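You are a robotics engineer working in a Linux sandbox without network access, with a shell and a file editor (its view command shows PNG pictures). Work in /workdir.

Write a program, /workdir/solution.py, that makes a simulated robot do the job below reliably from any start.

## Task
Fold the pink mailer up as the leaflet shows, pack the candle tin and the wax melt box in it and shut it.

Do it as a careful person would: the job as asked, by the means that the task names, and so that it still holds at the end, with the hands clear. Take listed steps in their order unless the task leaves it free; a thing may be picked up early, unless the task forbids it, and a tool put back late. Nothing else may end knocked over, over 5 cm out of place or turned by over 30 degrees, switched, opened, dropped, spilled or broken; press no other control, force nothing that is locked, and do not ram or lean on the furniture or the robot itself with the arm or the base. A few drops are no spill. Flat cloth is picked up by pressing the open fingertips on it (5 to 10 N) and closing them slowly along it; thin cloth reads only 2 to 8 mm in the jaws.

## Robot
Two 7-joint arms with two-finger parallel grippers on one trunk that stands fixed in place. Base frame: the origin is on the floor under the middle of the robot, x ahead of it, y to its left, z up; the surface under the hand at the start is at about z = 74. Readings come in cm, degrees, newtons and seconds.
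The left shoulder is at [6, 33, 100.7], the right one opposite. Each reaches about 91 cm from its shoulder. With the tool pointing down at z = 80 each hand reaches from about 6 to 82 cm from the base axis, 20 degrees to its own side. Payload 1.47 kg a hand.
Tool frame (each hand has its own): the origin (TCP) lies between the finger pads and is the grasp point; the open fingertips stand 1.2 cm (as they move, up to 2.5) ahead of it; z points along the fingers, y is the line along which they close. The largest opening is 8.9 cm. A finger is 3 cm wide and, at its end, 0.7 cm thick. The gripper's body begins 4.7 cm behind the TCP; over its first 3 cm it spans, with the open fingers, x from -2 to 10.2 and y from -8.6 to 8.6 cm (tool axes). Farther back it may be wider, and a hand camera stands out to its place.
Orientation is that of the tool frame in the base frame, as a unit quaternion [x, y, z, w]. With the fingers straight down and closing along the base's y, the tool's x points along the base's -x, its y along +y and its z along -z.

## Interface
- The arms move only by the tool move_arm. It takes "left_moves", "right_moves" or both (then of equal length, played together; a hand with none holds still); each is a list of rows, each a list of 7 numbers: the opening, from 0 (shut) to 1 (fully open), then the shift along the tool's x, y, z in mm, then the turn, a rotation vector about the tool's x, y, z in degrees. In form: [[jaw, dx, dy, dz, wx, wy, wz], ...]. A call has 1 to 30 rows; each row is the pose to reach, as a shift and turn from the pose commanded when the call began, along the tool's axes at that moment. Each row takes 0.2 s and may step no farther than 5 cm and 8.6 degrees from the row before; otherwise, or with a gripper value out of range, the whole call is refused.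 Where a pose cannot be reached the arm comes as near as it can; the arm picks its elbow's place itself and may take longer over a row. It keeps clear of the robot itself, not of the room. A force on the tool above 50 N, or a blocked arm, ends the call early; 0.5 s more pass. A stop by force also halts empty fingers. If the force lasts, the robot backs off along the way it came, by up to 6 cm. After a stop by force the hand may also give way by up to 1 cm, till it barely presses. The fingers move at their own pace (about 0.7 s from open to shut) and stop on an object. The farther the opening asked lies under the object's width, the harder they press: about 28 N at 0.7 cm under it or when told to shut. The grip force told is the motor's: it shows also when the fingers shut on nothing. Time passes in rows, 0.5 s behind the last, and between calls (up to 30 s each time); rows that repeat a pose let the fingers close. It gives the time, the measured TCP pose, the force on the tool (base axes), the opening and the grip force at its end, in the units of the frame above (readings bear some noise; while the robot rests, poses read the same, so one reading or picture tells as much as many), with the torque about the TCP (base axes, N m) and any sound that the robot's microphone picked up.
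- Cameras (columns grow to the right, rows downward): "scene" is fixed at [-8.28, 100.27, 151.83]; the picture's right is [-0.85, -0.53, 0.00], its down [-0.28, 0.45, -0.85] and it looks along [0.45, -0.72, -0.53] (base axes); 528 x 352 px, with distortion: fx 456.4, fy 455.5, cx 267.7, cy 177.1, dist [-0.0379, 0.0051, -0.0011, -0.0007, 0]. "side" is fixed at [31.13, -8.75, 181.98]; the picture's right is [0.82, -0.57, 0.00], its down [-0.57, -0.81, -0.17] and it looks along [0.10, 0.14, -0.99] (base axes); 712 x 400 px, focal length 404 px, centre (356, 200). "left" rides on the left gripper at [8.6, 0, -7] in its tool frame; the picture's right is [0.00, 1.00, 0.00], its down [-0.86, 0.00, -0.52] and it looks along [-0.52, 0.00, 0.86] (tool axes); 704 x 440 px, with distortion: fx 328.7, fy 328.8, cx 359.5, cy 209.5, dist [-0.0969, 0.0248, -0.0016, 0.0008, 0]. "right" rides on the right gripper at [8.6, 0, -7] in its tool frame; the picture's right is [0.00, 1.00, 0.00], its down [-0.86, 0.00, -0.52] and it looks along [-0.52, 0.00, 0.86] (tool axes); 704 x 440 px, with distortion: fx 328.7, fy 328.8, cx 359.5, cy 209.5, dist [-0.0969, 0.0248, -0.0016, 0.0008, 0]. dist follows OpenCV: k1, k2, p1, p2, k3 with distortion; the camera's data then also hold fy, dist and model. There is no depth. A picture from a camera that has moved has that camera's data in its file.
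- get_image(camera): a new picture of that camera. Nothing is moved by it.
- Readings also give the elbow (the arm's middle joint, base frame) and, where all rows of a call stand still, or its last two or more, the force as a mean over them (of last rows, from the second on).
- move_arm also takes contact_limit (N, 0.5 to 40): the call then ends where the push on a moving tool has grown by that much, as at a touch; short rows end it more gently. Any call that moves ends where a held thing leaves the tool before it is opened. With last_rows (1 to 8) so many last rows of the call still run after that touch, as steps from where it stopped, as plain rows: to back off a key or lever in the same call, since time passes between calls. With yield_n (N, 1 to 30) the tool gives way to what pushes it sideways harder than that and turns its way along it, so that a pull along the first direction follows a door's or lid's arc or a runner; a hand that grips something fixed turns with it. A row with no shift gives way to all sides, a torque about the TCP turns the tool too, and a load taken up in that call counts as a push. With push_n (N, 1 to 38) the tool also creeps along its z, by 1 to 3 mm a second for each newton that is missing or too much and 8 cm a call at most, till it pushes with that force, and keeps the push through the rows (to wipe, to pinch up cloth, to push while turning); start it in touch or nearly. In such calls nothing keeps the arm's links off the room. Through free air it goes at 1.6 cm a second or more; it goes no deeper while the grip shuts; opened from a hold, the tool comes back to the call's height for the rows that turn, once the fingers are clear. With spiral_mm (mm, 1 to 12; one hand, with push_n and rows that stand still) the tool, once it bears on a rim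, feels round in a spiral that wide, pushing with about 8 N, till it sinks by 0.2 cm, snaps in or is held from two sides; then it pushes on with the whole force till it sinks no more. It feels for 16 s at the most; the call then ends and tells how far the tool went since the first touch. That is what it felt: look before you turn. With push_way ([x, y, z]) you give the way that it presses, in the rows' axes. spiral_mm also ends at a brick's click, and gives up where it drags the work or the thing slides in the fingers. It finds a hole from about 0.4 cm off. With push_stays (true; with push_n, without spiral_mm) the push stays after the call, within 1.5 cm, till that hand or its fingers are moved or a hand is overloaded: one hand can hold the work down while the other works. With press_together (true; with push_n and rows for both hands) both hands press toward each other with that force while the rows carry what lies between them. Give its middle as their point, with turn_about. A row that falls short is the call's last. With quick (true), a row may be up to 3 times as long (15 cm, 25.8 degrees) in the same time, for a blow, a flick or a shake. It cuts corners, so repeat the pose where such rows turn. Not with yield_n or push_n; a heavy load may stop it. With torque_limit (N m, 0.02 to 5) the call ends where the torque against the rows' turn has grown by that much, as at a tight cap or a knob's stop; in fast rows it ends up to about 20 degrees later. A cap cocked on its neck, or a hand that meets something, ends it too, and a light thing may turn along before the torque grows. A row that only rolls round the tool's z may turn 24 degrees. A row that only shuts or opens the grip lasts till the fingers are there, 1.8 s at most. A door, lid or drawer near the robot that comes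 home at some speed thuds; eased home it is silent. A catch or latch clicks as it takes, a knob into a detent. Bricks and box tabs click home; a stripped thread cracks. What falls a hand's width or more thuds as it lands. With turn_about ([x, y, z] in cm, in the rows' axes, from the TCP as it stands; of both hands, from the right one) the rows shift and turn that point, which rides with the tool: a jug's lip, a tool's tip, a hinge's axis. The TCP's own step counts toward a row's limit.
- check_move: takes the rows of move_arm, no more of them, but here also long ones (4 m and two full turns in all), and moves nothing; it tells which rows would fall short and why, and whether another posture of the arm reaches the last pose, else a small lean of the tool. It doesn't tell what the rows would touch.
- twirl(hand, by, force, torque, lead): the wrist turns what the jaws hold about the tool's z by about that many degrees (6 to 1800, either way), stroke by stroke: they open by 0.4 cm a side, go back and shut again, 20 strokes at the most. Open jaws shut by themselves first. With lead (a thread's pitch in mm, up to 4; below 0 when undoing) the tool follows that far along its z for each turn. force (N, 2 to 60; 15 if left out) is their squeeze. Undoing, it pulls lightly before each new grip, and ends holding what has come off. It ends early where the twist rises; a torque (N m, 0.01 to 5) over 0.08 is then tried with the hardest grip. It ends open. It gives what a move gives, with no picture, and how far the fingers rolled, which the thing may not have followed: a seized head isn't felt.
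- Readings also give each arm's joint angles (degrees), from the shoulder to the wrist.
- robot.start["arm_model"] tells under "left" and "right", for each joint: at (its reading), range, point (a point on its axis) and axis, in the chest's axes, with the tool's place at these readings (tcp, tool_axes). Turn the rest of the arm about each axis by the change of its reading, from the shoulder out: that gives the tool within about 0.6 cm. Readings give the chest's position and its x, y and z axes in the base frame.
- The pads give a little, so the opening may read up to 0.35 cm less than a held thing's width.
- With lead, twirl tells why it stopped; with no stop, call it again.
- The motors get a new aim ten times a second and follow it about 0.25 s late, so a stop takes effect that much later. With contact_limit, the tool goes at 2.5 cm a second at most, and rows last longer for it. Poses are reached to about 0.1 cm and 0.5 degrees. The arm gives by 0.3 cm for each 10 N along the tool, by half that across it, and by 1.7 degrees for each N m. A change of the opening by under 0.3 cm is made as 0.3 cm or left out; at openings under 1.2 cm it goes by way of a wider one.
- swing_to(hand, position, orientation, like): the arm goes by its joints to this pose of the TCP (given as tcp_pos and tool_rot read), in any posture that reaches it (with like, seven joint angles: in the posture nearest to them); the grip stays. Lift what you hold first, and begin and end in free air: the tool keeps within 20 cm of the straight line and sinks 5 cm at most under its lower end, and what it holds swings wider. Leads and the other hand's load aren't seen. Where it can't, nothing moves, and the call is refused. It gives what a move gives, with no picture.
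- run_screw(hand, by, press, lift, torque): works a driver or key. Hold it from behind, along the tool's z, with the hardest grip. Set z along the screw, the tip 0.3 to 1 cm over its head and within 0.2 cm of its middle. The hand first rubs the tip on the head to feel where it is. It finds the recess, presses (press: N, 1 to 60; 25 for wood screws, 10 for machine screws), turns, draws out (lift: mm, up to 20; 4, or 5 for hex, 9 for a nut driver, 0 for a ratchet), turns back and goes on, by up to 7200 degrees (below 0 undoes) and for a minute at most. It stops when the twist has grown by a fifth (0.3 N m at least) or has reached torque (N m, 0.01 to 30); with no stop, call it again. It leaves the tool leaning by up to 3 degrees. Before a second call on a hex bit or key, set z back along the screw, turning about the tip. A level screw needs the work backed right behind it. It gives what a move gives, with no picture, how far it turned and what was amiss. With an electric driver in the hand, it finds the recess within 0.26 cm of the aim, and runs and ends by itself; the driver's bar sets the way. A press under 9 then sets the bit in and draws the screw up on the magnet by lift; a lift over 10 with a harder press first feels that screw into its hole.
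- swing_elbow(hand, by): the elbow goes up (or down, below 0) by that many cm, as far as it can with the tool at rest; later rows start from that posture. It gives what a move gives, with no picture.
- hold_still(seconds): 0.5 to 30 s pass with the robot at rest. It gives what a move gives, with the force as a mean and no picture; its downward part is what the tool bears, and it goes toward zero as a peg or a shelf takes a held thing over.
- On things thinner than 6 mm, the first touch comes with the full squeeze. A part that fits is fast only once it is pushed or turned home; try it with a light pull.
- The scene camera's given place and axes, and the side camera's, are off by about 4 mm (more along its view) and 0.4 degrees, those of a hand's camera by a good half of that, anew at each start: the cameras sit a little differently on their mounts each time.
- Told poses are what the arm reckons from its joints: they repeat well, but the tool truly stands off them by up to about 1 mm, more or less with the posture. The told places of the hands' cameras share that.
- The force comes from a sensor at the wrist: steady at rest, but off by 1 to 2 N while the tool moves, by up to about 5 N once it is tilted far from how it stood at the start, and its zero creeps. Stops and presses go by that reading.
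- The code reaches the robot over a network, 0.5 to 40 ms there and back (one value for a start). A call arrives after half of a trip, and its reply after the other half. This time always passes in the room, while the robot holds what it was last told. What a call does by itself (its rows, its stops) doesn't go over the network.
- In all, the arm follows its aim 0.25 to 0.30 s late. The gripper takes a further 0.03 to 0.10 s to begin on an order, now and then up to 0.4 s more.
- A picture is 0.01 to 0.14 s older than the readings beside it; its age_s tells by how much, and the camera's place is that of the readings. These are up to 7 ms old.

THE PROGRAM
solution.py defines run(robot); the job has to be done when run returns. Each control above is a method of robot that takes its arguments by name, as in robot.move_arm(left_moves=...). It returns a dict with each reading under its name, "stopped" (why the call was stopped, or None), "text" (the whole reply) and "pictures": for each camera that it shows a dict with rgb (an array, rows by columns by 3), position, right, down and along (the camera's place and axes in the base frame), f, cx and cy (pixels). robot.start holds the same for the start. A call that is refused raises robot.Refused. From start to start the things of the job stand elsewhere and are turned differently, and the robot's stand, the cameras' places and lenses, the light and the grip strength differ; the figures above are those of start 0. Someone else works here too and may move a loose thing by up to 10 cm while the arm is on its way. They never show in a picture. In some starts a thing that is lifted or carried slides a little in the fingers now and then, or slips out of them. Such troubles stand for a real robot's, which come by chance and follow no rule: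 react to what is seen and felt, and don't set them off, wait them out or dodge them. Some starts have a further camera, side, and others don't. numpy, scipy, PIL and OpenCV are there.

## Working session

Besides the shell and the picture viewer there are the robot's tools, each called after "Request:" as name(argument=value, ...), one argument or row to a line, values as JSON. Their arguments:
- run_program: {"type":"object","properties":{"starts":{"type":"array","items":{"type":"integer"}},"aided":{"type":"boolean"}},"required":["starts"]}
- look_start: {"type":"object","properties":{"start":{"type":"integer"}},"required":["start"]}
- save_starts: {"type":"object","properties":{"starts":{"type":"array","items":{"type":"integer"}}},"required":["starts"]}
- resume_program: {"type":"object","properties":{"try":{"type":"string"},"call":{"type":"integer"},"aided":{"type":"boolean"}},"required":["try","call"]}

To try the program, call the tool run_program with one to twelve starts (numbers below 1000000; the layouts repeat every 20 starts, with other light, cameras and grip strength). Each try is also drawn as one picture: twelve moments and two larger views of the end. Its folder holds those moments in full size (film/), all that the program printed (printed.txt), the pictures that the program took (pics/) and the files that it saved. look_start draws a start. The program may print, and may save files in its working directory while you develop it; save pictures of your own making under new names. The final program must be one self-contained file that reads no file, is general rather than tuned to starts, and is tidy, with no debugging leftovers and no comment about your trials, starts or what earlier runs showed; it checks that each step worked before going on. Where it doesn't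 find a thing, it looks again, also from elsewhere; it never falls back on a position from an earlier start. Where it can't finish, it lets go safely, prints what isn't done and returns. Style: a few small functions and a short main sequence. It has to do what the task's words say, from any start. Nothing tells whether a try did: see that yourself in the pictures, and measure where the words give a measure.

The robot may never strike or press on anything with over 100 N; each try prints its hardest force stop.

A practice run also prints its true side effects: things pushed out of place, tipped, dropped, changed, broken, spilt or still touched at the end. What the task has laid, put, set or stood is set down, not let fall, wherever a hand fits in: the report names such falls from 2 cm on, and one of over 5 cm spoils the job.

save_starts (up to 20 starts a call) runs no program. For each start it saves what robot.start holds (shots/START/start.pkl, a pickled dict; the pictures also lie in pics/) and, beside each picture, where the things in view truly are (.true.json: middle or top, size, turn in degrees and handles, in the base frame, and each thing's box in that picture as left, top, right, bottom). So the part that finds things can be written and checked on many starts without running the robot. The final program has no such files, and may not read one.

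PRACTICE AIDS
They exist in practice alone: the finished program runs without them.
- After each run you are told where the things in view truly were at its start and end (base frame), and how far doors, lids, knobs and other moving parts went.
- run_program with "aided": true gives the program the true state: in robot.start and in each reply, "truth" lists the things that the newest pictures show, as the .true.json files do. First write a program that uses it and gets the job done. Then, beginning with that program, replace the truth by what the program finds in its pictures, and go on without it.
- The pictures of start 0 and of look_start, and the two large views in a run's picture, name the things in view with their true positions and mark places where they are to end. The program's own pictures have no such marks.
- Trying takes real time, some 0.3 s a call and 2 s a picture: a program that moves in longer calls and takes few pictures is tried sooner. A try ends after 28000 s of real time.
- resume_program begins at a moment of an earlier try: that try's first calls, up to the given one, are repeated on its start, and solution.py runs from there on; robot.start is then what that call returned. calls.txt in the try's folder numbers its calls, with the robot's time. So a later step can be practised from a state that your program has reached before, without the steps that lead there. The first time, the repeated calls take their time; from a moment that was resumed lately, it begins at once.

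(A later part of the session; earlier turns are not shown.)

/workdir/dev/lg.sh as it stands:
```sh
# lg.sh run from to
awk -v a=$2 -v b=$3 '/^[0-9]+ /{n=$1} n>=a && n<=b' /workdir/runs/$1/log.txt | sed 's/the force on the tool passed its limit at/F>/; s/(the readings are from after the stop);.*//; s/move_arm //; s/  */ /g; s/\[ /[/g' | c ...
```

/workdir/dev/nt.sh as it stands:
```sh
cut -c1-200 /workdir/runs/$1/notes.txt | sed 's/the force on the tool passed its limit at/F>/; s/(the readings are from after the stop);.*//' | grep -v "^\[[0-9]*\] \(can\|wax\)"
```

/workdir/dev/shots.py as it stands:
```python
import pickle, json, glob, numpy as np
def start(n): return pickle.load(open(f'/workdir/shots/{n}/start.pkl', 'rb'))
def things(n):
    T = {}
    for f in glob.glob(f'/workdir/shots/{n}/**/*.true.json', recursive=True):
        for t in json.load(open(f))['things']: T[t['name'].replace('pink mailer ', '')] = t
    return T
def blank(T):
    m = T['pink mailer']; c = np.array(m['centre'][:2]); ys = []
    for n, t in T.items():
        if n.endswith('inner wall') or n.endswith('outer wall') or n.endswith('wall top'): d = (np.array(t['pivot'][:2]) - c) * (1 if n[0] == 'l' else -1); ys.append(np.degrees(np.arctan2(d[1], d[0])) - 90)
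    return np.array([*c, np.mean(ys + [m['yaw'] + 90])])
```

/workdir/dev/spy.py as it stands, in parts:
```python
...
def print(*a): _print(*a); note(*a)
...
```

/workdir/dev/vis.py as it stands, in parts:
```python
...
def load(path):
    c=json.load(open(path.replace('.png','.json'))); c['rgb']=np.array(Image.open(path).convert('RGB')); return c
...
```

```bash
cd /workdir; sh dev/nt.sh 055_start3; sh dev/lg.sh 055_start3 283 322
```

```text
[12] == 0 done t=18 edge 20.00
[38] (33.7,13.7,-16.7) e(0.1,-0.0,0.2)
[38] == 1 done t=66 
[44] (32.0,12.9,-4.7) e(0.1,0.0,0.1)
[50] (31.6,12.3,-1.9) e(0.1,0.1,0.2)
[63] (31.6,12.3,-0.9) e(0.1,0.1,-0.1)
[71] (34.4,12.0,-15.1) e(0.1,-0.0,0.2)
[71] == 2 done t=132 
[82] (34.2,11.3,-15.2) e(0.0,0.0,0.2) LIW=14/13
[95] (34.3,11.8,-15.3) e(0.1,0.0,0.1) RIW=14/14
[95] == 3 done t=184 
[107] (33.9,11.9,-15.3) e(0.1,0.1,0.1)
[119] (33.1,12.0,-15.1) e(0.0,0.1,0.1)
[131] (32.4,12.2,-14.9) e(0.1,0.0,0.0)
[147] (32.2,12.1,-14.0) e(0.1,0.1,-0.4) lid=1/2 TF=2/1
[147] == 4 done t=325 
[155] (41.3,11.9,0.0) e(0.1,0.1,0.1)
[171] (41.3,11.9,0.0) e(0.1,0.1,0.1) LFE=87/85 LBE=86/84
[186] (41.2,12.0,0.3) e(0.1,0.0,-0.1) RFE=81/76 RBE=82/78
[186] == 5 done t=434 
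[221] Setback: no click
[226] (41.5,12.2,-0.8) e(0.0,0.1,0.1) RFE=90/84 RBE=90/80 ROW=90/131 RWT=93/0 RIW=87/-18 FIXED RWT ROW RIW RBE
[236] lock heard: click, click
[243] (41.2,12.3,0.2) e(0.2,-0.0,-0.0) LOW=90/90 LIW=86/90
[243] == 6 done t=560 
[266] (41.2,12.3,0.2) e(0.2,-0.0,-0.0) LIW=86/90
[283] (41.2,12.3,0.2) e(0.2,0.0,0.1) LIW=86/90
[283] == 7 done t=651 
[294] (41.4,12.2,1.2) e(0.2,0.0,-0.1) TF=55/56 LIW=86/90
[304] (41.4,12.2,1.2) e(0.2,0.0,0.1) LIW=86/90 RLW=93/93
[314] (38.4,12.9,21.2) e(0.1,-0.0,0.1) LIW=86/90 LLW=2/2
[316] tow stopped in row 7 (right hand): F> 50 N 
[316] Setback: stopped in row 7 (right hand): F> 50 N 
[321] (39.4,18.0,26.3) e(0.1,-0.0,0.2) LIW=86/90
[323] tow stopped in row 7 (right hand): F> 50 N 
[323] Setback: stopped in row 7 (right hand): F> 50 N 
[328] (39.5,21.7,29.8) e(0.1,0.0,0.3) RLW=91/120 FIXED RLW
[336] (41.2,13.6,0.0) e(0.2,0.1,0.1)
[346] (38.1,14.5,20.7) e(0.1,-0.0,-0.1) LLW=2/2 RLW=91/97
[348] tow stopped in row 8 (right hand): F> 50 N 
[348] Setback: stopped in row 8 (right hand): F> 50 N 
[353] (39.3,20.1,32.2) e(0.0,0.0,0.0) RLW=93/111 FIXED RLW
[361] (41.2,13.2,0.4) e(0.1,0.1,-0.0) RLW=92/88
[371] (38.2,14.1,20.3) e(0.1,-0.1,0.1) LLW=2/2 RLW=92/111 FIXED RLW
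[371] Stopping: a step failed again and again. Not done: the wings and the tuck flap, shutting the lid.
284 dule_as_main/_run_code/f/fold_lid_flaps/tuck/brace t=653.6 
 l p=[39.13 23.47 83.97] F=[0.3 1.1 0.9] o=3.6 g=0.1 q=[3 -12 4 154 33 40 71]
285 n_code/f/fold_lid_flaps/tuck/brace/press/bear/feel t=655.5 stopped in row 7 (left hand): touch
 l p=[39.19 23.41 83.11] F=[-0.3 1.3 1.1] o=3.6 g=0.1 q=[3 -10 4 154 35 38 70]
286 n/_run_code/f/fold_lid_flaps/tuck/brace/press/bear t=656.6 
 l p=[39.25 23.44 83.05] F=[-3. 0.06 12.35] o=3.67 g=2.3 q=[3 -10 4 154 35 38 69]
287 s_main/_run_code/f/fold_lid_flaps/tuck/brace/press t=658.1 
 l p=[39.23 23.46 83.03] F=[-0.3 1.6 12.5] o=3.43 g=0.9 q=[3 -10 4 155 36 38 69]
288 _as_main/_run_code/f/fold_lid_flaps/tuck/bend_tuck t=661.7 
 l p=[39.22 23.49 83.02] F=[-0.13 1.57 12.43] o=3.43 g=0.7 q=[3 -10 4 155 36 38 69]
 r p=[47.49 5.21 96.42] F=[0.18 0.55 0.09] o=0.27 g=17.9 q=[38 8 -11 124 83 52 59]
289 _as_main/_run_code/f/fold_lid_flaps/tuck/bend_tuck t=665.6 
 l p=[39.28 23.44 83.02] F=[1.15 0.13 11.03] o=3.43 g=0.9 q=[4 -10 4 155 36 37 69]
 r p=[43.13 5.03 91.38] F=[-1.06 -1.54 2.46] o=0.27 g=18.2 q=[45 15 -10 150 154 82 -89]
290 hold_still ain/_run_code/f/fold_lid_flaps/tuck/bend_tuck/wait t=668.1 
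 l p=[39.28 23.46 83.02] F=[1.15 0.4 11.01] o=3.43 g=1.1 q=[4 -10 4 155 36 37 69]
 r p=[43.05 5.07 91.41] F=[-0.48 -2.16 2.69] o=0.27 g=18.1 q=[45 14 -10 150 155 81 -89]
291 _as_main/_run_code/f/fold_lid_flaps/tuck/bend_tuck t=671.1 
 l p=[39.27 23.49 83.02] F=[1.3 1.8 10.3] o=3.43 g=0.8 q=[4 -10 4 155 36 37 69]
 r p=[40.29 -2.61 97.25] F=[-0.1 0.3 0.4] o=2.69 g=0.1 q=[40 -19 -10 156 125 39 -24]
292 main/_run_code/f/fold_lid_flaps/look/look/withdraw t=674.0 
 l p=[39.18 32.33 99.91] F=[0.4 1.1 0.7] o=8.87 g=0.0 q=[-7 -28 0 138 13 71 80]
 r p=[39.45 -7.72 100. ] F=[0.4 0.1 -0.2] o=8.84 g=0.1 q=[17 -16 14 130 17 61 112]
[294] (41.4,12.2,1.2) e(0.2,0.0,-0.1) TF=55/56 LIW=86/90
295 dule_as_main/_run_code/f/fold_lid_flaps/wing/brace t=677.4 
 l p=[39.14 23.32 83.97] F=[0. 0.7 0.4] o=3.57 g=0.1 q=[3 -12 4 154 33 40 72]
296 n_code/f/fold_lid_flaps/wing/brace/press/bear/feel t=679.4 stopped in row 7 (left hand): touch
 l p=[39.16 23.32 83.1 ] F=[-0.5 0.7 1.8] o=3.57 g=0.0 q=[4 -10 4 154 35 38 71]
297 n/_run_code/f/fold_lid_flaps/wing/brace/press/bear t=680.5 
 l p=[39.27 23.29 83.03] F=[-3.67 0.94 12.73] o=3.71 g=2.8 q=[4 -10 4 154 35 38 70]
298 s_main/_run_code/f/fold_lid_flaps/wing/brace/press t=681.5 
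 l p=[39.21 23.34 83.04] F=[-0.4 -0.7 12.7] o=3.64 g=1.3 q=[4 -10 4 155 36 38 70]
299 _as_main/_run_code/f/fold_lid_flaps/wing/bend_wing t=687.2 
 l p=[39.21 23.43 83.01] F=[-0.1 2.2 11.9] o=3.64 g=0.5 q=[4 -10 4 155 36 38 70]
 r p=[46.87 5.12 88.26] F=[-0.3 -1.2 -0.1] o=1.8 g=0.6 q=[22 16 9 124 83 44 52]
300 hold_still ain/_run_code/f/fold_lid_flaps/wing/bend_wing/wait t=693.7 
 l p=[39.19 23.44 83. ] F=[-0.18 1.72 11.94] o=3.64 g=1.1 q=[4 -10 4 155 36 38 70]
 r p=[46.9 5.11 88.25] F=[-0.09 -0.66 -0.38] o=1.84 g=0.7 q=[22 16 9 124 83 44 52]
301 _as_main/_run_code/f/fold_lid_flaps/wing/bend_wing t=695.9 
 l p=[39.19 23.36 83.02] F=[0. 1.4 11.6] o=3.64 g=0.6 q=[4 -10 4 155 36 38 70]
 r p=[46.64 -7.24 91.02] F=[0. 0. 0.3] o=5.81 g=0.0 q=[12 4 1 134 72 57 50]
302 main/_run_code/f/fold_lid_flaps/look/look/withdraw t=698.5 
 l p=[39.05 32.23 99.97] F=[0.7 0.5 0.5] o=8.87 g=0.0 q=[-7 -28 0 139 13 71 81]
 r p=[40.03 -7.83 99.98] F=[0.4 -0.2 -0.3] o=8.87 g=0.0 q=[13 -15 17 129 17 62 110]
[304] (41.4,12.2,1.2) e(0.2,0.0,0.1) LIW=86/90 RLW=93/93
305 dule_as_main/_run_code/f/fold_lid_flaps/wing/brace t=702.1 
 r p=[39.68 1.01 83.95] F=[0.2 -0.3 0.1] o=3.57 g=0.0 q=[20 7 22 136 28 27 106]
306 n_code/f/fold_lid_flaps/wing/brace/press/bear/feel t=704.0 stopped in row 7 (right hand): touch
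 r p=[39.71 1.04 83.19] F=[0. -0.9 1. ] o=3.57 g=0.0 q=[20 9 22 136 29 25 106]
307 n/_run_code/f/fold_lid_flaps/wing/brace/press/bear t=705.1 
 r p=[39.77 1.15 83.12] F=[-2.42 -1.96 10.68] o=3.67 g=1.9 q=[19 9 23 136 29 25 104]
308 s_main/_run_code/f/fold_lid_flaps/wing/brace/press t=706.1 
 r p=[39.76 1.1 83.13] F=[-0.7 -0.5 12.6] o=3.64 g=1.4 q=[19 9 23 137 30 24 104]
309 _as_main/_run_code/f/fold_lid_flaps/wing/bend_wing t=711.9 
 l p=[46.7 19.49 88.25] F=[1.6 1.8 1.9] o=1.8 g=0.1 q=[0 6 -6 136 64 66 42]
 r p=[39.54 1.01 82.78] F=[-1.9 -0.9 8.3] o=3.77 g=2.3 q=[19 9 23 137 30 25 104]
310 hold_still ain/_run_code/f/fold_lid_flaps/wing/bend_wing/wait t=718.4 
 l p=[46.7 19.51 88.25] F=[1.46 1.58 1.92] o=1.8 g=0.0 q=[0 6 -6 136 64 66 42]
 r p=[39.53 1.01 82.77] F=[-2.03 -0.82 8.32] o=3.77 g=2.0 q=[19 9 23 137 30 25 104]
311 _as_main/_run_code/f/fold_lid_flaps/wing/bend_wing t=721.3 
 l p=[46. 31.73 91.1 ] F=[0.4 1. 1. ] o=5.81 g=0.0 q=[-10 7 -15 129 51 81 40]
 r p=[39.56 0.99 82.62] F=[-0.4 0.2 4.9] o=3.77 g=0.7 q=[20 9 23 137 30 24 104]
312 main/_run_code/f/fold_lid_flaps/look/look/withdraw t=723.7 
 l p=[39.21 32.15 100.03] F=[0.3 0.6 0.8] o=8.87 g=0.0 q=[-9 -28 2 138 14 71 81]
 r p=[39.93 -7.87 100. ] F=[0.7 0.3 -0.2] o=8.87 g=0.1 q=[14 -16 16 129 17 61 110]
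[314] (38.4,12.9,21.2) e(0.1,-0.0,0.1) LIW=86/90 LLW=2/2
315 swing_to s_main/_run_code/f/fold_lid_flaps/bring/face/swing t=730.0 
 r p=[40.02 -7.18 99.99] F=[0.4 0. -0.2] o=8.87 g=0.1 q=[43 -13 -10 127 10 62 -71]
316 odule_as_main/_run_code/f/fold_lid_flaps/bring/tow t=732.2 stopped in row 7 (right hand): F> 50 N 
 r p=[34.41 8.13 82.63] F=[-0.5 -2.1 4.1] o=4.39 g=0.0 q=[56 17 -1 121 1 42 -56]
[316] tow stopped in row 7 (right hand): F> 50 N 
[316] Setback: stopped in row 7 (right hand): F> 50 N 
317 le_as_main/_run_code/f/fold_lid_flaps/bring/let_go t=734.1 
 l p=[39.17 32.26 100.51] F=[0.16 0.53 0.57] o=8.87 g=0.0 q=[-9 -28 2 138 13 72 81]
 r p=[34.4 8.14 83.07] F=[0.5 -0.07 -0.13] o=4.45 g=0.1 q=[56 16 -1 120 1 43 -57]
318 run_code/f/fold_lid_flaps/bring/look/look/withdraw t=736.1 
 l p=[33.02 32.32 99.92] F=[0.4 0.5 0.7] o=8.87 g=0.0 q=[-12 -43 2 148 14 75 89]
 r p=[40.02 -7.19 99.9 ] F=[0.4 -0.1 -0.2] o=8.87 g=0.0 q=[44 -13 -12 127 10 62 -93]
319 swing_to n_code/f/fold_lid_flaps/bring/look/look/face/swing t=740.8 
 r p=[40.07 -7.15 100.05] F=[0.1 -0.1 0. ] o=8.87 g=0.0 q=[42 -13 -9 126 10 62 108]
[321] (39.4,18.0,26.3) e(0.1,-0.0,0.2) LIW=86/90
322 swing_to s_main/_run_code/f/fold_lid_flaps/bring/face/swing t=746.7 
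 r p=[41.02 -4.08 100.02] F=[0.3 0.1 -0.3] o=8.87 g=0.0 q=[54 -8 -18 122 9 61 -68]
```

```bash
cd /workdir; ls runs/055_start3 runs/055_start3/film; ls runs/055_start3/pics | tail -30; cat dev/geo.py; cat dev/vis.py; cat dev/tv.py
```

```text
runs/055_start3:
calls.txt
film
film.png
job0.pkl
job1.pkl
job2.pkl
job3.pkl
job4.pkl
job5.pkl
job6.pkl
job7.pkl
log.txt
looks.pkl
notes.txt
pics
printed.txt
solution.py

runs/055_start3/film:
00_0s.png
01_39s.png
02_66s.png
03_107s.png
04_140s.png
05_202s.png
06_255s.png
07_365s.png
08_455s.png
09_633s.png
10_747s.png
11_865s.png
362_right.json
362_right.png
368_left.json
368_left.png
369_right.json
369_right.png
376_left.json
376_left.png
377_right.json
377_right.png
384_left.json
384_left.png
385_right.json
385_right.png
395_left.json
395_left.png
396_right.json
396_right.png
402_left.json
402_left.png
403_right.json
403_right.png
411_left.json
411_left.png
412_right.json
412_right.png
421_left.json
421_left.png
422_right.json
422_right.png
import numpy as np, sys
sys.path.insert(0, '/workdir/dev')
from lib0 import rot, T, at, tiplen, Frame, X, Y, Z
def hand_boxes(j):
    g = 4.44 * j; t = tiplen(j); B = {}
    for s in (1, -1):
        y = lambda a, b: tuple(sorted((s * a, s * b)))
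        B[f'tip{s}'] = ((-1.55, 1.55), y(g, g + .7), (t - .8, t))
        B[f'fin{s}'] = ((-1.55, 1.55), y(g, g + 1.3), (t - 4, t - .8))
        B[f'mid{s}'] = ((-.7, .7), y(g + .3, g + 3.0), (t - 5.6, t - 4.0))
        B[f'link{s}'] = ((-.7, .7), y(g * .5, min(g + 4.8, 8.8)), (t - 7.4, t - 5.4))
    B['palm'] = ((-2.3, 2.3), (-4.7, 4.7), (-8, -4.4)); B['palm2'] = ((-3.3, 3.3), (-4.7, 4.7), (-12, -8))
    B['back'] = ((-5.6, -3), (-1.6, 1.6), (-11.5, -7.7)); B['cam'] = ((7.6, 10.8), (-1.5, 1.5), (-9.5, -6.0))
    B['brk'] = ((3, 9), (-.8, .8), (-10.5, -8.2)); B['flange'] = ((-3.7, 3.7), (-3.7, 3.7), (-18, -12)); B['wrist'] = ((-4.6, 4.6), (-4.6, 4.6), (-32, -18))
    return {k: np.array(v, float) for k, v in B.items()}
def hand_pts(pose):
    p, R, j = pose; out = {}
    for k, b in hand_boxes(j).items():
        g = np.stack(np.meshgrid(*[np.linspace(a, c, max(2, int((c - a) / .7) + 1)) for a, c in b]), -1).reshape(-1, 3)
        out[k] = p + g @ R.T
    return out
def dist(pose, clouds, skip=()):
    p, R, j = pose; res = []
    for k, b in hand_boxes(j).items():
        if k.startswith(tuple(skip)) and skip: continue
        for n, P in clouds.items():
            q = np.abs((P - p) @ R - b.mean(1)) - (b[:, 1] - b[:, 0]) / 2
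            res.append((float((np.linalg.norm(np.maximum(q, 0), axis=1) + np.minimum(q.max(1), 0)).min()), k, n))
    return sorted(res)
def fill(poly, res=.4):
    import cv2
    poly = np.array(poly, float); lo, hi = poly.min(0), poly.max(0)
    g = np.stack(np.meshgrid(np.arange(lo[0], hi[0] + res, res), np.arange(lo[1], hi[1] + res, res)), -1).reshape(-1, 2)
    c = poly.astype(np.float32); g = g[[cv2.pointPolygonTest(c, (float(a), float(b)), False) >= 0 for a, b in g]]
    e = [a + (b - a) * t for a, b in zip(poly, np.roll(poly, -1, 0)) for t in np.linspace(0, 1, int(np.linalg.norm(b - a) / .25) + 2)]
    return np.c_[np.vstack([g, e]), np.full(len(g) + len(e), .15)]
rect = lambda a, b, c, d: [(a, c), (b, c), (b, d), (a, d)]
PAN = {'base': (None, None, None, rect(-5.65, 5.65, -9.33, 9.33)),
       'FW': ('base', (-5.65, 0), Y, rect(-12.5, -5.65, -9, 9)), 'BW': ('base', (5.65, 0), -Y, rect(5.65, 12.55, -9, 9)),
       'lid': ('BW', (12.55, 0), -Y, rect(12.55, 23.51, -8.2, 8.2)), 'TF': ('lid', (23.51, 0), -Y, [(23.51, -7.75), (28.5, -7.75), (29.75, -6), (29.75, 6), (28.5, 7.75), (23.51, 7.75)])}
for n, s in (('L', 1), ('R', -1)):
    m = lambda P: [(u, s * v) for u, v in P]
    ear = [(5.95, 9), (12.3, 9), (12.1, 11.8), (10.7, 14.2), (5.95, 14.2)]
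    PAN[n + 'FE'] = ('FW', (0, 9 * s), s * X, m([(-u, v) for u, v in ear])); PAN[n + 'BE'] = ('BW', (0, 9 * s), s * X, m(ear))
    PAN[n + 'OW'] = ('base', (0, 9.33 * s), s * X, m(rect(-5.8, 5.8, 9.33, 16.23))); PAN[n + 'WT'] = (n + 'OW', (0, 16.23 * s), s * X, m(rect(-5.6, 5.6, 16.23, 16.91)))
    PAN[n + 'IW'] = (n + 'WT', (0, 16.91 * s), s * X, m([(-5.4, 16.91), (5.4, 16.91), (5.05, 23.65), (-5.05, 23.65)]))
    PAN[n + 'LW'] = ('lid', (0, 8.2 * s), s * X, m([(12.8, 8.2), (22.8, 8.2), (20.8, 14.2), (17.6, 14.2), (14.9, 11.8)]))
PTS = {k: fill(v[3]) for k, v in PAN.items()}
def mailer(M, **ang):
    F = {'base': (np.eye(3), np.zeros(3))}; out = {}
    for k, (par, o, ax, _) in PAN.items():
        if par:
            Q = rot(ax, ang.get(k, ang.get(k[1:], 0) if len(k) == 3 and k[0] in 'LR' else 0)); o = np.array([*o, .15]); R, t = F[par]; F[k] = (R @ Q, t + R @ (o - Q @ o))
        R, t = F[k]; out[k] = M.o + (PTS[k] @ R.T + t) @ M.R.T
    return out
def report(pose, clouds, skip=('tip',), n=3, other=None):
    c = dict(clouds)
    if other is not None: c.update({'o.' + k: v for k, v in hand_pts(other).items()})
    low = sorted((float(v[:, 2].min() - 74), k, 'table') for k, v in hand_pts(pose).items() if not k.startswith(('tip', 'fin')))
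    return ' '.join(f'{k}/{m}={d:.1f}' for d, k, m in sorted(dist(pose, c, skip) + low[:1])[:n])
import numpy as np, cv2, json, glob
from PIL import Image
def load(path):
    c=json.load(open(path.replace('.png','.json'))); c['rgb']=np.array(Image.open(path).convert('RGB')); return c
def project(c,P):
    d=np.asarray(P,float)-np.array(c['position']); z=d@np.array(c['along']); x=d@np.array(c['right'])/z; y=d@np.array(c['down'])/z
    k=c.get('dist')
    if k is not None:
        r2=np.minimum(x*x+y*y,3.0); g=1+k[0]*r2+k[1]*r2*r2
        x,y=x*g+2*k[2]*x*y+k[3]*(r2+2*x*x), y*g+k[2]*(r2+2*y*y)+2*k[3]*x*y
    return np.stack([c['cx']+c['f']*x, c['cy']+c.get('fy',c['f'])*y],-1), z
def ortho(c,o,yaw,z,ur,vr,res):
    a=np.radians(yaw); eu=np.array([np.cos(a),np.sin(a),0]); ev=np.array([-np.sin(a),np.cos(a),0])
    u=np.arange(ur[1],ur[0],-res); v=np.arange(vr[1],vr[0],-res)
    P=np.array([o[0],o[1],z])+u[:,None,None]*eu+v[None,:,None]*ev
    px,zz=project(c,P); px=px.astype(np.float32); px[zz<0]=-1
    return cv2.remap(c['rgb'],px[...,0],px[...,1],cv2.INTER_CUBIC)
def grid(ims,n,scale=1):
    ims=[np.array(Image.open(i).convert('RGB')) if isinstance(i,str) else i for i in ims]
    h=max(i.shape[0] for i in ims); w=max(i.shape[1] for i in ims)
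    ims=[np.pad(i,((0,h-i.shape[0]),(0,w-i.shape[1]),(0,0))) for i in ims]
    while len(ims)%n: ims.append(np.zeros_like(ims[0]))
    g=np.vstack([np.hstack(ims[r:r+n]) for r in range(0,len(ims),n)])
    if scale!=1: g=cv2.resize(g,None,fx=scale,fy=scale,interpolation=cv2.INTER_AREA if scale<1 else cv2.INTER_CUBIC)
    return g
def save(g,p='/workdir/v/a.png'): Image.fromarray(g).save(p)
import sys, time; sys.path.insert(0, '/workdir/dev')
from shots import start, things
import shots, vis
exec(open('/workdir/src/a_arms.py').read() + open('/workdir/src/b_eyes.py').read())
np.set_printoptions(precision=2, suppress=True, linewidth=160)
def overlay(v, state):
    im = v.camera['rgb'].copy(); m = v.silhouette(shape(state))
    im[v.pink] = (im[v.pink] * 0.7 + np.array([70, 0, 30])).astype(np.uint8)
    cv2.drawContours(im, cv2.findContours(m, cv2.RETR_LIST, cv2.CHAIN_APPROX_NONE)[0], -1, (0, 255, 255), 1)
    return im
```

```bash
cd /workdir; mkdir -p v; python3 - <<'E'
import sys; sys.path.insert(0,'dev')
import vis,glob,pickle
L=pickle.load(open('runs/055_start3/looks.pkl','rb'))
for l in L[-9:]: print(l['pics'], {k:round(v,1) for k,v in l['truth'].items() if k in('lid','back wall','front wall','tuck flap','left lid wing','right lid wing','left outer wall','left wall top','left inner wall')})
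f=sorted(glob.glob('runs/055_start3/pics/*.png')); print([x.split('/')[-1] for x in f[-26:]])
E
cat runs/055_start3/calls.txt | sed -n 300,316p
```

```text
[(303, 'left'), (304, 'right')] {'left lid wing': -1.4, 'right lid wing': 92.7, 'tuck flap': 55.0, 'left wall top': 93.9, 'left outer wall': 89.6, 'left inner wall': 85.5, 'lid': -1.2}
[(313, 'left'), (314, 'right')] {'left lid wing': 1.5, 'tuck flap': 53.6, 'right lid wing': 92.5, 'left wall top': 93.7, 'lid': 1.5, 'left outer wall': 89.6, 'left inner wall': 85.7}
[(320, 'left'), (321, 'right')] {'left lid wing': 1.4, 'tuck flap': 57.4, 'left wall top': 93.5, 'lid': -0.6, 'left outer wall': 89.6, 'left inner wall': 85.9, 'right lid wing': 90.7, 'back wall': 90.6}
[(327, 'left'), (328, 'right')] {'left lid wing': 1.3, 'tuck flap': 57.4, 'left wall top': 93.3, 'lid': 1.2, 'left outer wall': 89.6, 'left inner wall': 86.1, 'right lid wing': 90.6, 'back wall': 90.2, 'front wall': 90.6}
[(335, 'left'), (336, 'right')] {'right lid wing': 90.6, 'tuck flap': 49.5, 'left lid wing': 1.3, 'lid': -0.7, 'left wall top': 93.2, 'left outer wall': 89.6}
[(345, 'left'), (346, 'right')] {'left lid wing': 1.5, 'tuck flap': 49.5, 'right lid wing': 90.6, 'left wall top': 93.1, 'lid': 2.2, 'left outer wall': 89.6, 'left inner wall': 86.3}
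[(352, 'left'), (353, 'right')] {'left lid wing': 1.3, 'tuck flap': 56.8, 'left wall top': 92.7, 'lid': 1.0, 'left outer wall': 89.6, 'left inner wall': 86.7, 'right lid wing': 92.7, 'back wall': 90.3}
[(360, 'left'), (361, 'right')] {'right lid wing': 92.4, 'tuck flap': 48.3, 'left lid wing': 1.3, 'lid': 0.7, 'left wall top': 92.6, 'left outer wall': 89.6}
[(370, 'left'), (371, 'right')] {'left lid wing': 1.5, 'tuck flap': 48.3, 'right lid wing': 92.3, 'left wall top': 92.5, 'lid': 3.5, 'left outer wall': 89.6, 'left inner wall': 86.9}
['310_left.png', '311_right.png', '315_right.png', '325_right.png', '328_left.png', '329_right.png', '340_left.png', '341_right.png', '350_left.png', '351_right.png', '361_left.png', '362_right.png', '368_left.png', '369_right.png', '376_left.png', '377_right.png', '384_left.png', '385_right.png', '395_left.png', '396_right.png', '402_left.png', '403_right.png', '411_left.png', '412_right.png', '421_left.png', '422_right.png']
300 693.7 s hold_still
301 695.9 s move_arm
302 698.5 s move_arm
303 698.5 s get_image
304 698.5 s get_image
305 702.1 s move_arm
306 704.0 s move_arm
307 705.1 s move_arm
308 706.1 s move_arm
309 711.9 s move_arm
310 718.4 s hold_still
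311 721.3 s move_arm
312 723.7 s move_arm
313 723.7 s get_image
314 723.7 s get_image
315 730.0 s swing_to
316 732.2 s move_arm
```

```bash
cd /workdir; sh dev/nt.sh 055_start15 | tail -14; sh dev/nt.sh 055_start17 | tail -16;  sh dev/nt.sh 055_start19 | tail -12
```

```text
[278] (47.0,13.0,1.7) e(0.1,0.1,-0.2) TF=55/56
[289] (44.2,12.5,-15.9) e(-0.0,0.0,0.3) RLW=1/1
[297] (45.8,17.0,3.8) e(-0.0,0.1,-0.2)
[305] (46.6,15.7,0.9) e(0.0,0.0,-0.2)
[307] tow stopped in row 7 (right hand): F> 50 N 
[307] Setback: stopped in row 7 (right hand): F> 50 N 
[312] (48.2,20.0,5.7) e(0.0,0.1,-0.2)
[312] Setback: a step failed again and again
[316] (48.2,20.0,5.7) e(0.0,0.1,-0.4) RLW=1/3
[324] (46.6,15.4,0.0) e(0.1,0.1,-0.0)
[332] (46.4,15.7,-0.9) e(-0.0,0.1,-0.1)
[340] (46.5,13.5,0.0) e(0.1,0.1,0.1)
[350] (43.4,12.7,-20.6) e(0.1,0.1,0.1) RLW=3/2
[350] Stopping: a step failed again and again. Not done: the wings and the tuck flap, shutting the lid.
[236] == 6 done t=552 
[259] (41.9,12.4,-2.1) e(0.1,-0.1,-0.8) LFE=90/83
[276] (41.9,12.4,-2.1) e(0.1,-0.1,-0.7) LFE=90/83
[276] == 7 done t=639 
[287] (41.9,12.3,-2.1) e(0.2,0.0,-0.4) TF=56/55 LFE=90/83
[297] (42.2,12.5,-0.2) e(0.2,-0.0,-0.6) LFE=90/83 RLW=94/94
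[307] (39.1,13.5,20.8) e(0.0,-0.1,-0.4) LBE=90/83 LLW=1/2 RLW=94/100
[309] tow stopped in row 8 (right hand): F> 50 N 
[309] Setback: stopped in row 8 (right hand): F> 50 N 
[314] (39.7,18.4,26.0) e(0.1,-0.0,-0.1) LFE=90/83 LBE=90/83
[322] (41.2,13.8,0.2) e(0.1,-0.1,-0.3) LFE=90/83 RBE=90/83
[332] (41.1,13.8,0.9) e(0.2,-0.0,-0.4) LFE=90/83 LLW=94/95
[332] == 8 done t=771 
[345] (41.2,13.9,0.9) e(0.0,-0.1,-0.4) LFE=90/83 LBE=90/83 RBE=90/83
[345] == 9 done t=806 
[345] The mailer is folded, packed and shut.
[224] (41.0,12.2,-0.2) e(0.0,-0.0,-0.4) LOW=90/89
[224] == 6 done t=535 
[247] (41.0,12.2,-0.2) e(0.0,0.0,-0.3)
[264] (41.0,12.2,-0.2) e(0.0,0.0,-0.3)
[264] == 7 done t=620 
[275] (41.1,12.1,0.0) e(0.0,0.1,-0.3) TF=56/56
[285] (41.3,12.3,1.4) e(0.0,0.0,-0.0) RLW=92/90
[295] (41.2,12.3,2.1) e(0.1,0.0,-0.2) LLW=93/93
[295] == 8 done t=692 
[308] (41.6,12.5,1.9) e(-0.1,-0.0,-0.0)
[308] == 9 done t=728 
[308] The mailer is folded, packed and shut.
```

```bash
cd /workdir; sh dev/lg.sh 055_start3 187 243 | sed 's/^\([0-9]*\) .*\/\([a-z_]*\/[a-z_]*\) t=/\1 \2 t=/' | sed 's/ q=.*//'
```

```text
187 face/swing t=440.1 
 r p=[39.38 -7.99 100. ] F=[0.5 0.2 -0.1] o=8.87 g=0.0
188 fold_side_walls/hold t=442.2 
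 l p=[41.26 18.05 77.69] F=[0.2 0.3 0.5] o=0.0 g=15.8
189 bear/feel t=444.0 stopped in row 6 (left hand): touch
 l p=[41.35 18.04 77.06] F=[-0.1 0.6 1.2] o=0.0 g=15.2
190 press/bear t=445.2 
 l p=[41.54 18.05 76.98] F=[-1.4 2.06 11.02] o=0.0 g=15.3
191 hold/press t=446.1 
 l p=[41.53 18.05 76.96] F=[-2.1 -0.3 15.9] o=0.0 g=14.9
192 fold_side_walls/lift t=452.5 
 l p=[41.54 18.07 76.96] F=[-1.8 0. 15.7] o=0.0 g=14.9
 r p=[41.86 2.37 83.52] F=[0.2 -1.6 0.8] o=6.36 g=0.0
193 fold_side_walls/lift t=455.2 
 l p=[41.54 18.08 76.96] F=[-2.2 0.2 15.7] o=0.0 g=15.3
 r p=[41.84 3.93 82.34] F=[1.2 -0.4 1.7] o=4.11 g=0.1
194 fold_side_walls/pull_upright t=456.9 
 l p=[41.63 21.62 83.49] F=[-0.3 0.6 0.6] o=7.11 g=0.1
195 bear/feel t=458.8 stopped in row 7 (left hand): touch
 l p=[41.69 21.61 82.84] F=[-0.1 1.1 1. ] o=7.04 g=0.2
196 pull_upright/bear t=460.0 
 l p=[41.82 21.6 82.54] F=[-0.3 0.92 7.61] o=7.17 g=1.4
197 fold_side_walls/pull_upright t=462.1 
 l p=[41.5 21.69 81.43] F=[-1.01 1.09 10.54] o=1.97 g=0.9
198 fold_side_walls/roll t=465.5 
 l p=[41.49 21.68 81.46] F=[-2. 1.8 11.1] o=1.8 g=0.0
 r p=[40.99 3.19 79.58] F=[-0.4 -3.6 14. ] o=1.29 g=9.3
199 fold_side_walls/lock t=467.6 stopped in row 9 (right hand): the held thing left the tool; 
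 l p=[41.51 21.77 81.55] F=[-1.18 1.6 10.53] o=1.77 g=0.0
 r p=[41.02 3.12 78.02] F=[-2.8 -8.78 25.35] o=0.95 g=4.8
200 fold_side_walls/lock t=469.3 stopped in row 4 (right hand): the held thing left the tool; 
 l p=[41.61 21.7 81.68] F=[-0.74 1.65 3.87] o=1.77 g=0.1
 r p=[40.98 3.1 78.05] F=[-1.76 -7.57 18.93] o=0.95 g=4.3
201 fold_side_walls/lock t=470.1 
 l p=[41.65 21.7 81.74] F=[-1.2 1.2 4.6] o=1.77 g=0.0
 r p=[41.04 3.08 78.21] F=[1.3 -1.5 -1.8] o=0.95 g=4.1
202 fold_side_walls/lock t=471.7 heard: click, click | stopped in row 6 (right hand): the held thing left the tool; 
 l p=[41.66 21.71 81.85] F=[-0.85 1.08 4.29] o=1.73 g=0.0
 r p=[41.14 3.33 77.9 ] F=[-0.37 -8.73 19.55] o=0.95 g=3.8
203 fold_side_walls/lock t=473.1 stopped in row 5 (right hand): the held thing left the tool; 
 r p=[41.13 3.38 77.87] F=[-1.19 -5.45 20.49] o=0.95 g=4.0
204 fold_side_walls/lock t=474.6 stopped in row 3 (right hand): the held thing left the tool; 
 r p=[41.12 3.43 77.86] F=[-1.78 -4.62 21.02] o=0.95 g=4.2
205 fold_side_walls/lock t=475.3 
 l p=[41.64 21.67 82.02] F=[-1.2 0.3 2.9] o=1.63 g=0.1
 r p=[41.12 3.4 77.88] F=[0.7 3.1 6.1] o=0.95 g=4.3
206 lock/lift t=476.1 
 l p=[41.68 21.72 82.05] F=[-0.3 1.2 3.5] o=1.63 g=0.1
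 r p=[41.08 3.03 78.85] F=[0. -0.2 -2.3] o=1.09 g=5.6
207 fold_side_walls/lock t=477.9 stopped in row 7 (right hand): the held thing left the tool; 
 l p=[41.63 21.71 82.17] F=[-0.34 1. 3.8 ] o=1.63 g=0.0
 r p=[41.22 3.24 77.84] F=[-1.64 -6.19 14.51] o=0.95 g=4.7
208 fold_side_walls/lock t=479.7 stopped in row 6 (right hand): the held thing left the tool; 
 l p=[41.63 21.68 82.21] F=[-0.92 0.58 2.58] o=1.63 g=0.1
 r p=[41.2 3.2 77.84] F=[-1.88 -6.45 18.73] o=0.95 g=3.9
209 fold_side_walls/lock t=480.4 
 l p=[41.64 21.66 82.22] F=[-2.1 0.1 4.2] o=1.63 g=0.0
 r p=[41.1 3.15 78.13] F=[1.2 1. -0.8] o=0.95 g=3.7
210 fold_side_walls/lock t=481.9 stopped in row 5 (right hand): the held thing left the tool; 
 r p=[41.19 3.16 77.87] F=[-1.87 -5.39 16.09] o=0.95 g=4.1
211 fold_side_walls/lock t=483.4 stopped in row 5 (right hand): the held thing left the tool; 
 r p=[41.27 3.31 77.82] F=[-2.98 -10.39 26.68] o=0.95 g=3.5
212 fold_side_walls/lock t=484.9 stopped in row 4 (right hand): the held thing left the tool; 
 r p=[41.29 3.34 77.82] F=[-1.72 -8.6 26.61] o=0.95 g=3.8
213 fold_side_walls/lock t=485.6 
 l p=[41.56 21.65 82.39] F=[-1.4 0.3 2.8] o=1.63 g=0.0
 r p=[41.28 3.34 77.85] F=[2.2 -0.2 9. ] o=0.95 g=4.1
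214 lock/lift t=486.4 
 l p=[41.59 21.69 82.38] F=[-1.2 1.3 2.7] o=1.63 g=0.0
 r p=[41.16 3.13 78.75] F=[0.9 -1.4 -1.8] o=1.05 g=5.2
215 fold_side_walls/lock t=488.4 stopped in row 8 (right hand): the held thing left the tool; 
 r p=[41.26 3.4 77.85] F=[-1.05 -6.94 17.36] o=0.95 g=4.5
216 fold_side_walls/lock t=489.9 
 r p=[41.25 3.38 77.83] F=[-2.98 -7.8 24.93] o=0.92 g=4.1
217 fold_side_walls/lock t=492.9 
 r p=[41.27 3.43 77.82] F=[-3.99 -12.17 38.16] o=0.92 g=3.8
218 lock/lift t=493.6 
 r p=[41.21 3.38 77.89] F=[1.1 1.8 6.7] o=0.95 g=3.9
219 fold_side_walls/lock t=496.6 
 r p=[41.27 3.45 77.81] F=[-2.64 -9.43 34.74] o=0.92 g=3.9
220 fold_side_walls/lock t=499.5 
 r p=[41.3 3.49 77.8 ] F=[-2.5 -10.08 37.94] o=0.92 g=3.5
221 lock/lift t=500.3 
 r p=[41.26 3.44 77.86] F=[1.3 2.1 9.2] o=0.95 g=4.1
[221] Setback: no click
222 fold_side_walls/let_go t=501.4 
 l p=[41.58 21.67 82.78] F=[-0.71 0.55 0.65] o=1.63 g=0.0
 r p=[41.23 3.17 77.99] F=[1.25 0.22 1.9 ] o=2.41 g=0.2
223 look/withdraw t=504.0 
 l p=[39.26 32.09 100.07] F=[0.2 0.4 1.2] o=8.87 g=0.0
 r p=[39.31 -7.9 99.94] F=[0.5 -0.2 -0.3] o=8.87 g=0.0
224 face/swing t=508.6 
 r p=[39.38 -8.01 99.96] F=[0.4 -0.1 -0.2] o=8.87 g=0.0
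[226] (41.5,12.2,-0.8) e(0.0,0.1,0.1) RFE=90/84 RBE=90/80 ROW=90/131 RWT=93/0 RIW=87/-18 FIXED RWT ROW RIW RBE
227 face/swing t=514.8 
 l p=[39.82 32.24 100. ] F=[-0.5 0.3 0.8] o=8.87 g=0.0
228 face/swing t=520.2 
 r p=[39.3 -7.66 99.98] F=[0.2 -0.5 -0.4] o=8.87 g=0.0
229 fold_side_walls/clamp t=523.1 
 r p=[41.23 3.24 79.85] F=[0.39 0.04 -0.02] o=0.95 g=9.1
230 fold_side_walls/lift t=529.0 
 l p=[42.16 21.95 83.51] F=[-0.3 2.4 2.2] o=6.43 g=0.6
231 fold_side_walls/lift t=531.7 
 l p=[42.14 20.33 82.32] F=[-0.8 0.8 2.6] o=4.15 g=1.3
232 fold_side_walls/roll t=535.1 
 l p=[41.51 20.62 79.61] F=[-5.9 -4.4 31. ] o=2.31 g=20.6
233 fold_side_walls/lock t=538.1 
 l p=[41.62 20.75 78.83] F=[-5.55 -3.62 34.76] o=2.52 g=20.6
 r p=[41.13 3.42 79.84] F=[0.92 3.11 -0.15] o=0.95 g=9.7
234 fold_side_walls/lock t=541.0 
 l p=[41.64 20.76 78.78] F=[-5.62 -3.23 37.96] o=2.48 g=21.0
 r p=[41.13 3.42 79.84] F=[0.9 3.87 -0.14] o=0.95 g=9.1
235 lock/lift t=542.3 
 l p=[41.25 21.24 79.38] F=[2.8 -0.4 0.7] o=1.43 g=17.3
 r p=[41.08 3.44 79.88] F=[-2.9 1.7 -0.2] o=0.99 g=9.7
236 fold_side_walls/lock t=545.2 heard: click, click
 l p=[41.26 21.2 77.73] F=[-6.05 4.5 30.18] o=0.95 g=4.6
[236] lock heard: click, click
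237 fold_side_walls/lock t=546.6 
 l p=[41.28 21.22 77.83] F=[1.45 0.79 8.1 ] o=2.72 g=0.1
238 f/fold_side_walls t=547.8 
 l p=[41.27 21.22 77.84] F=[0.84 0.93 8.16] o=2.72 g=0.1
 r p=[41.22 3.24 79.89] F=[0.37 -0.1 -0.13] o=2.72 g=0.1
239 look/withdraw t=550.5 
 l p=[39.47 32.3 99.87] F=[-0.8 0.9 0.4] o=8.87 g=0.1
 r p=[39.27 -7.77 99.99] F=[0.6 0. 0.2] o=8.87 g=0.0
240 face/swing t=555.1 
 l p=[39.79 32.23 100.02] F=[-0.6 0.9 0.4] o=8.87 g=0.0
241 face/swing t=560.5 
 r p=[39.26 -7.7 100. ] F=[0.6 0. 0.2] o=8.87 g=0.1
[243] (41.2,12.3,0.2) e(0.2,-0.0,-0.0) LOW=90/90 LIW=86/90
[243] == 6 done t=560 
```

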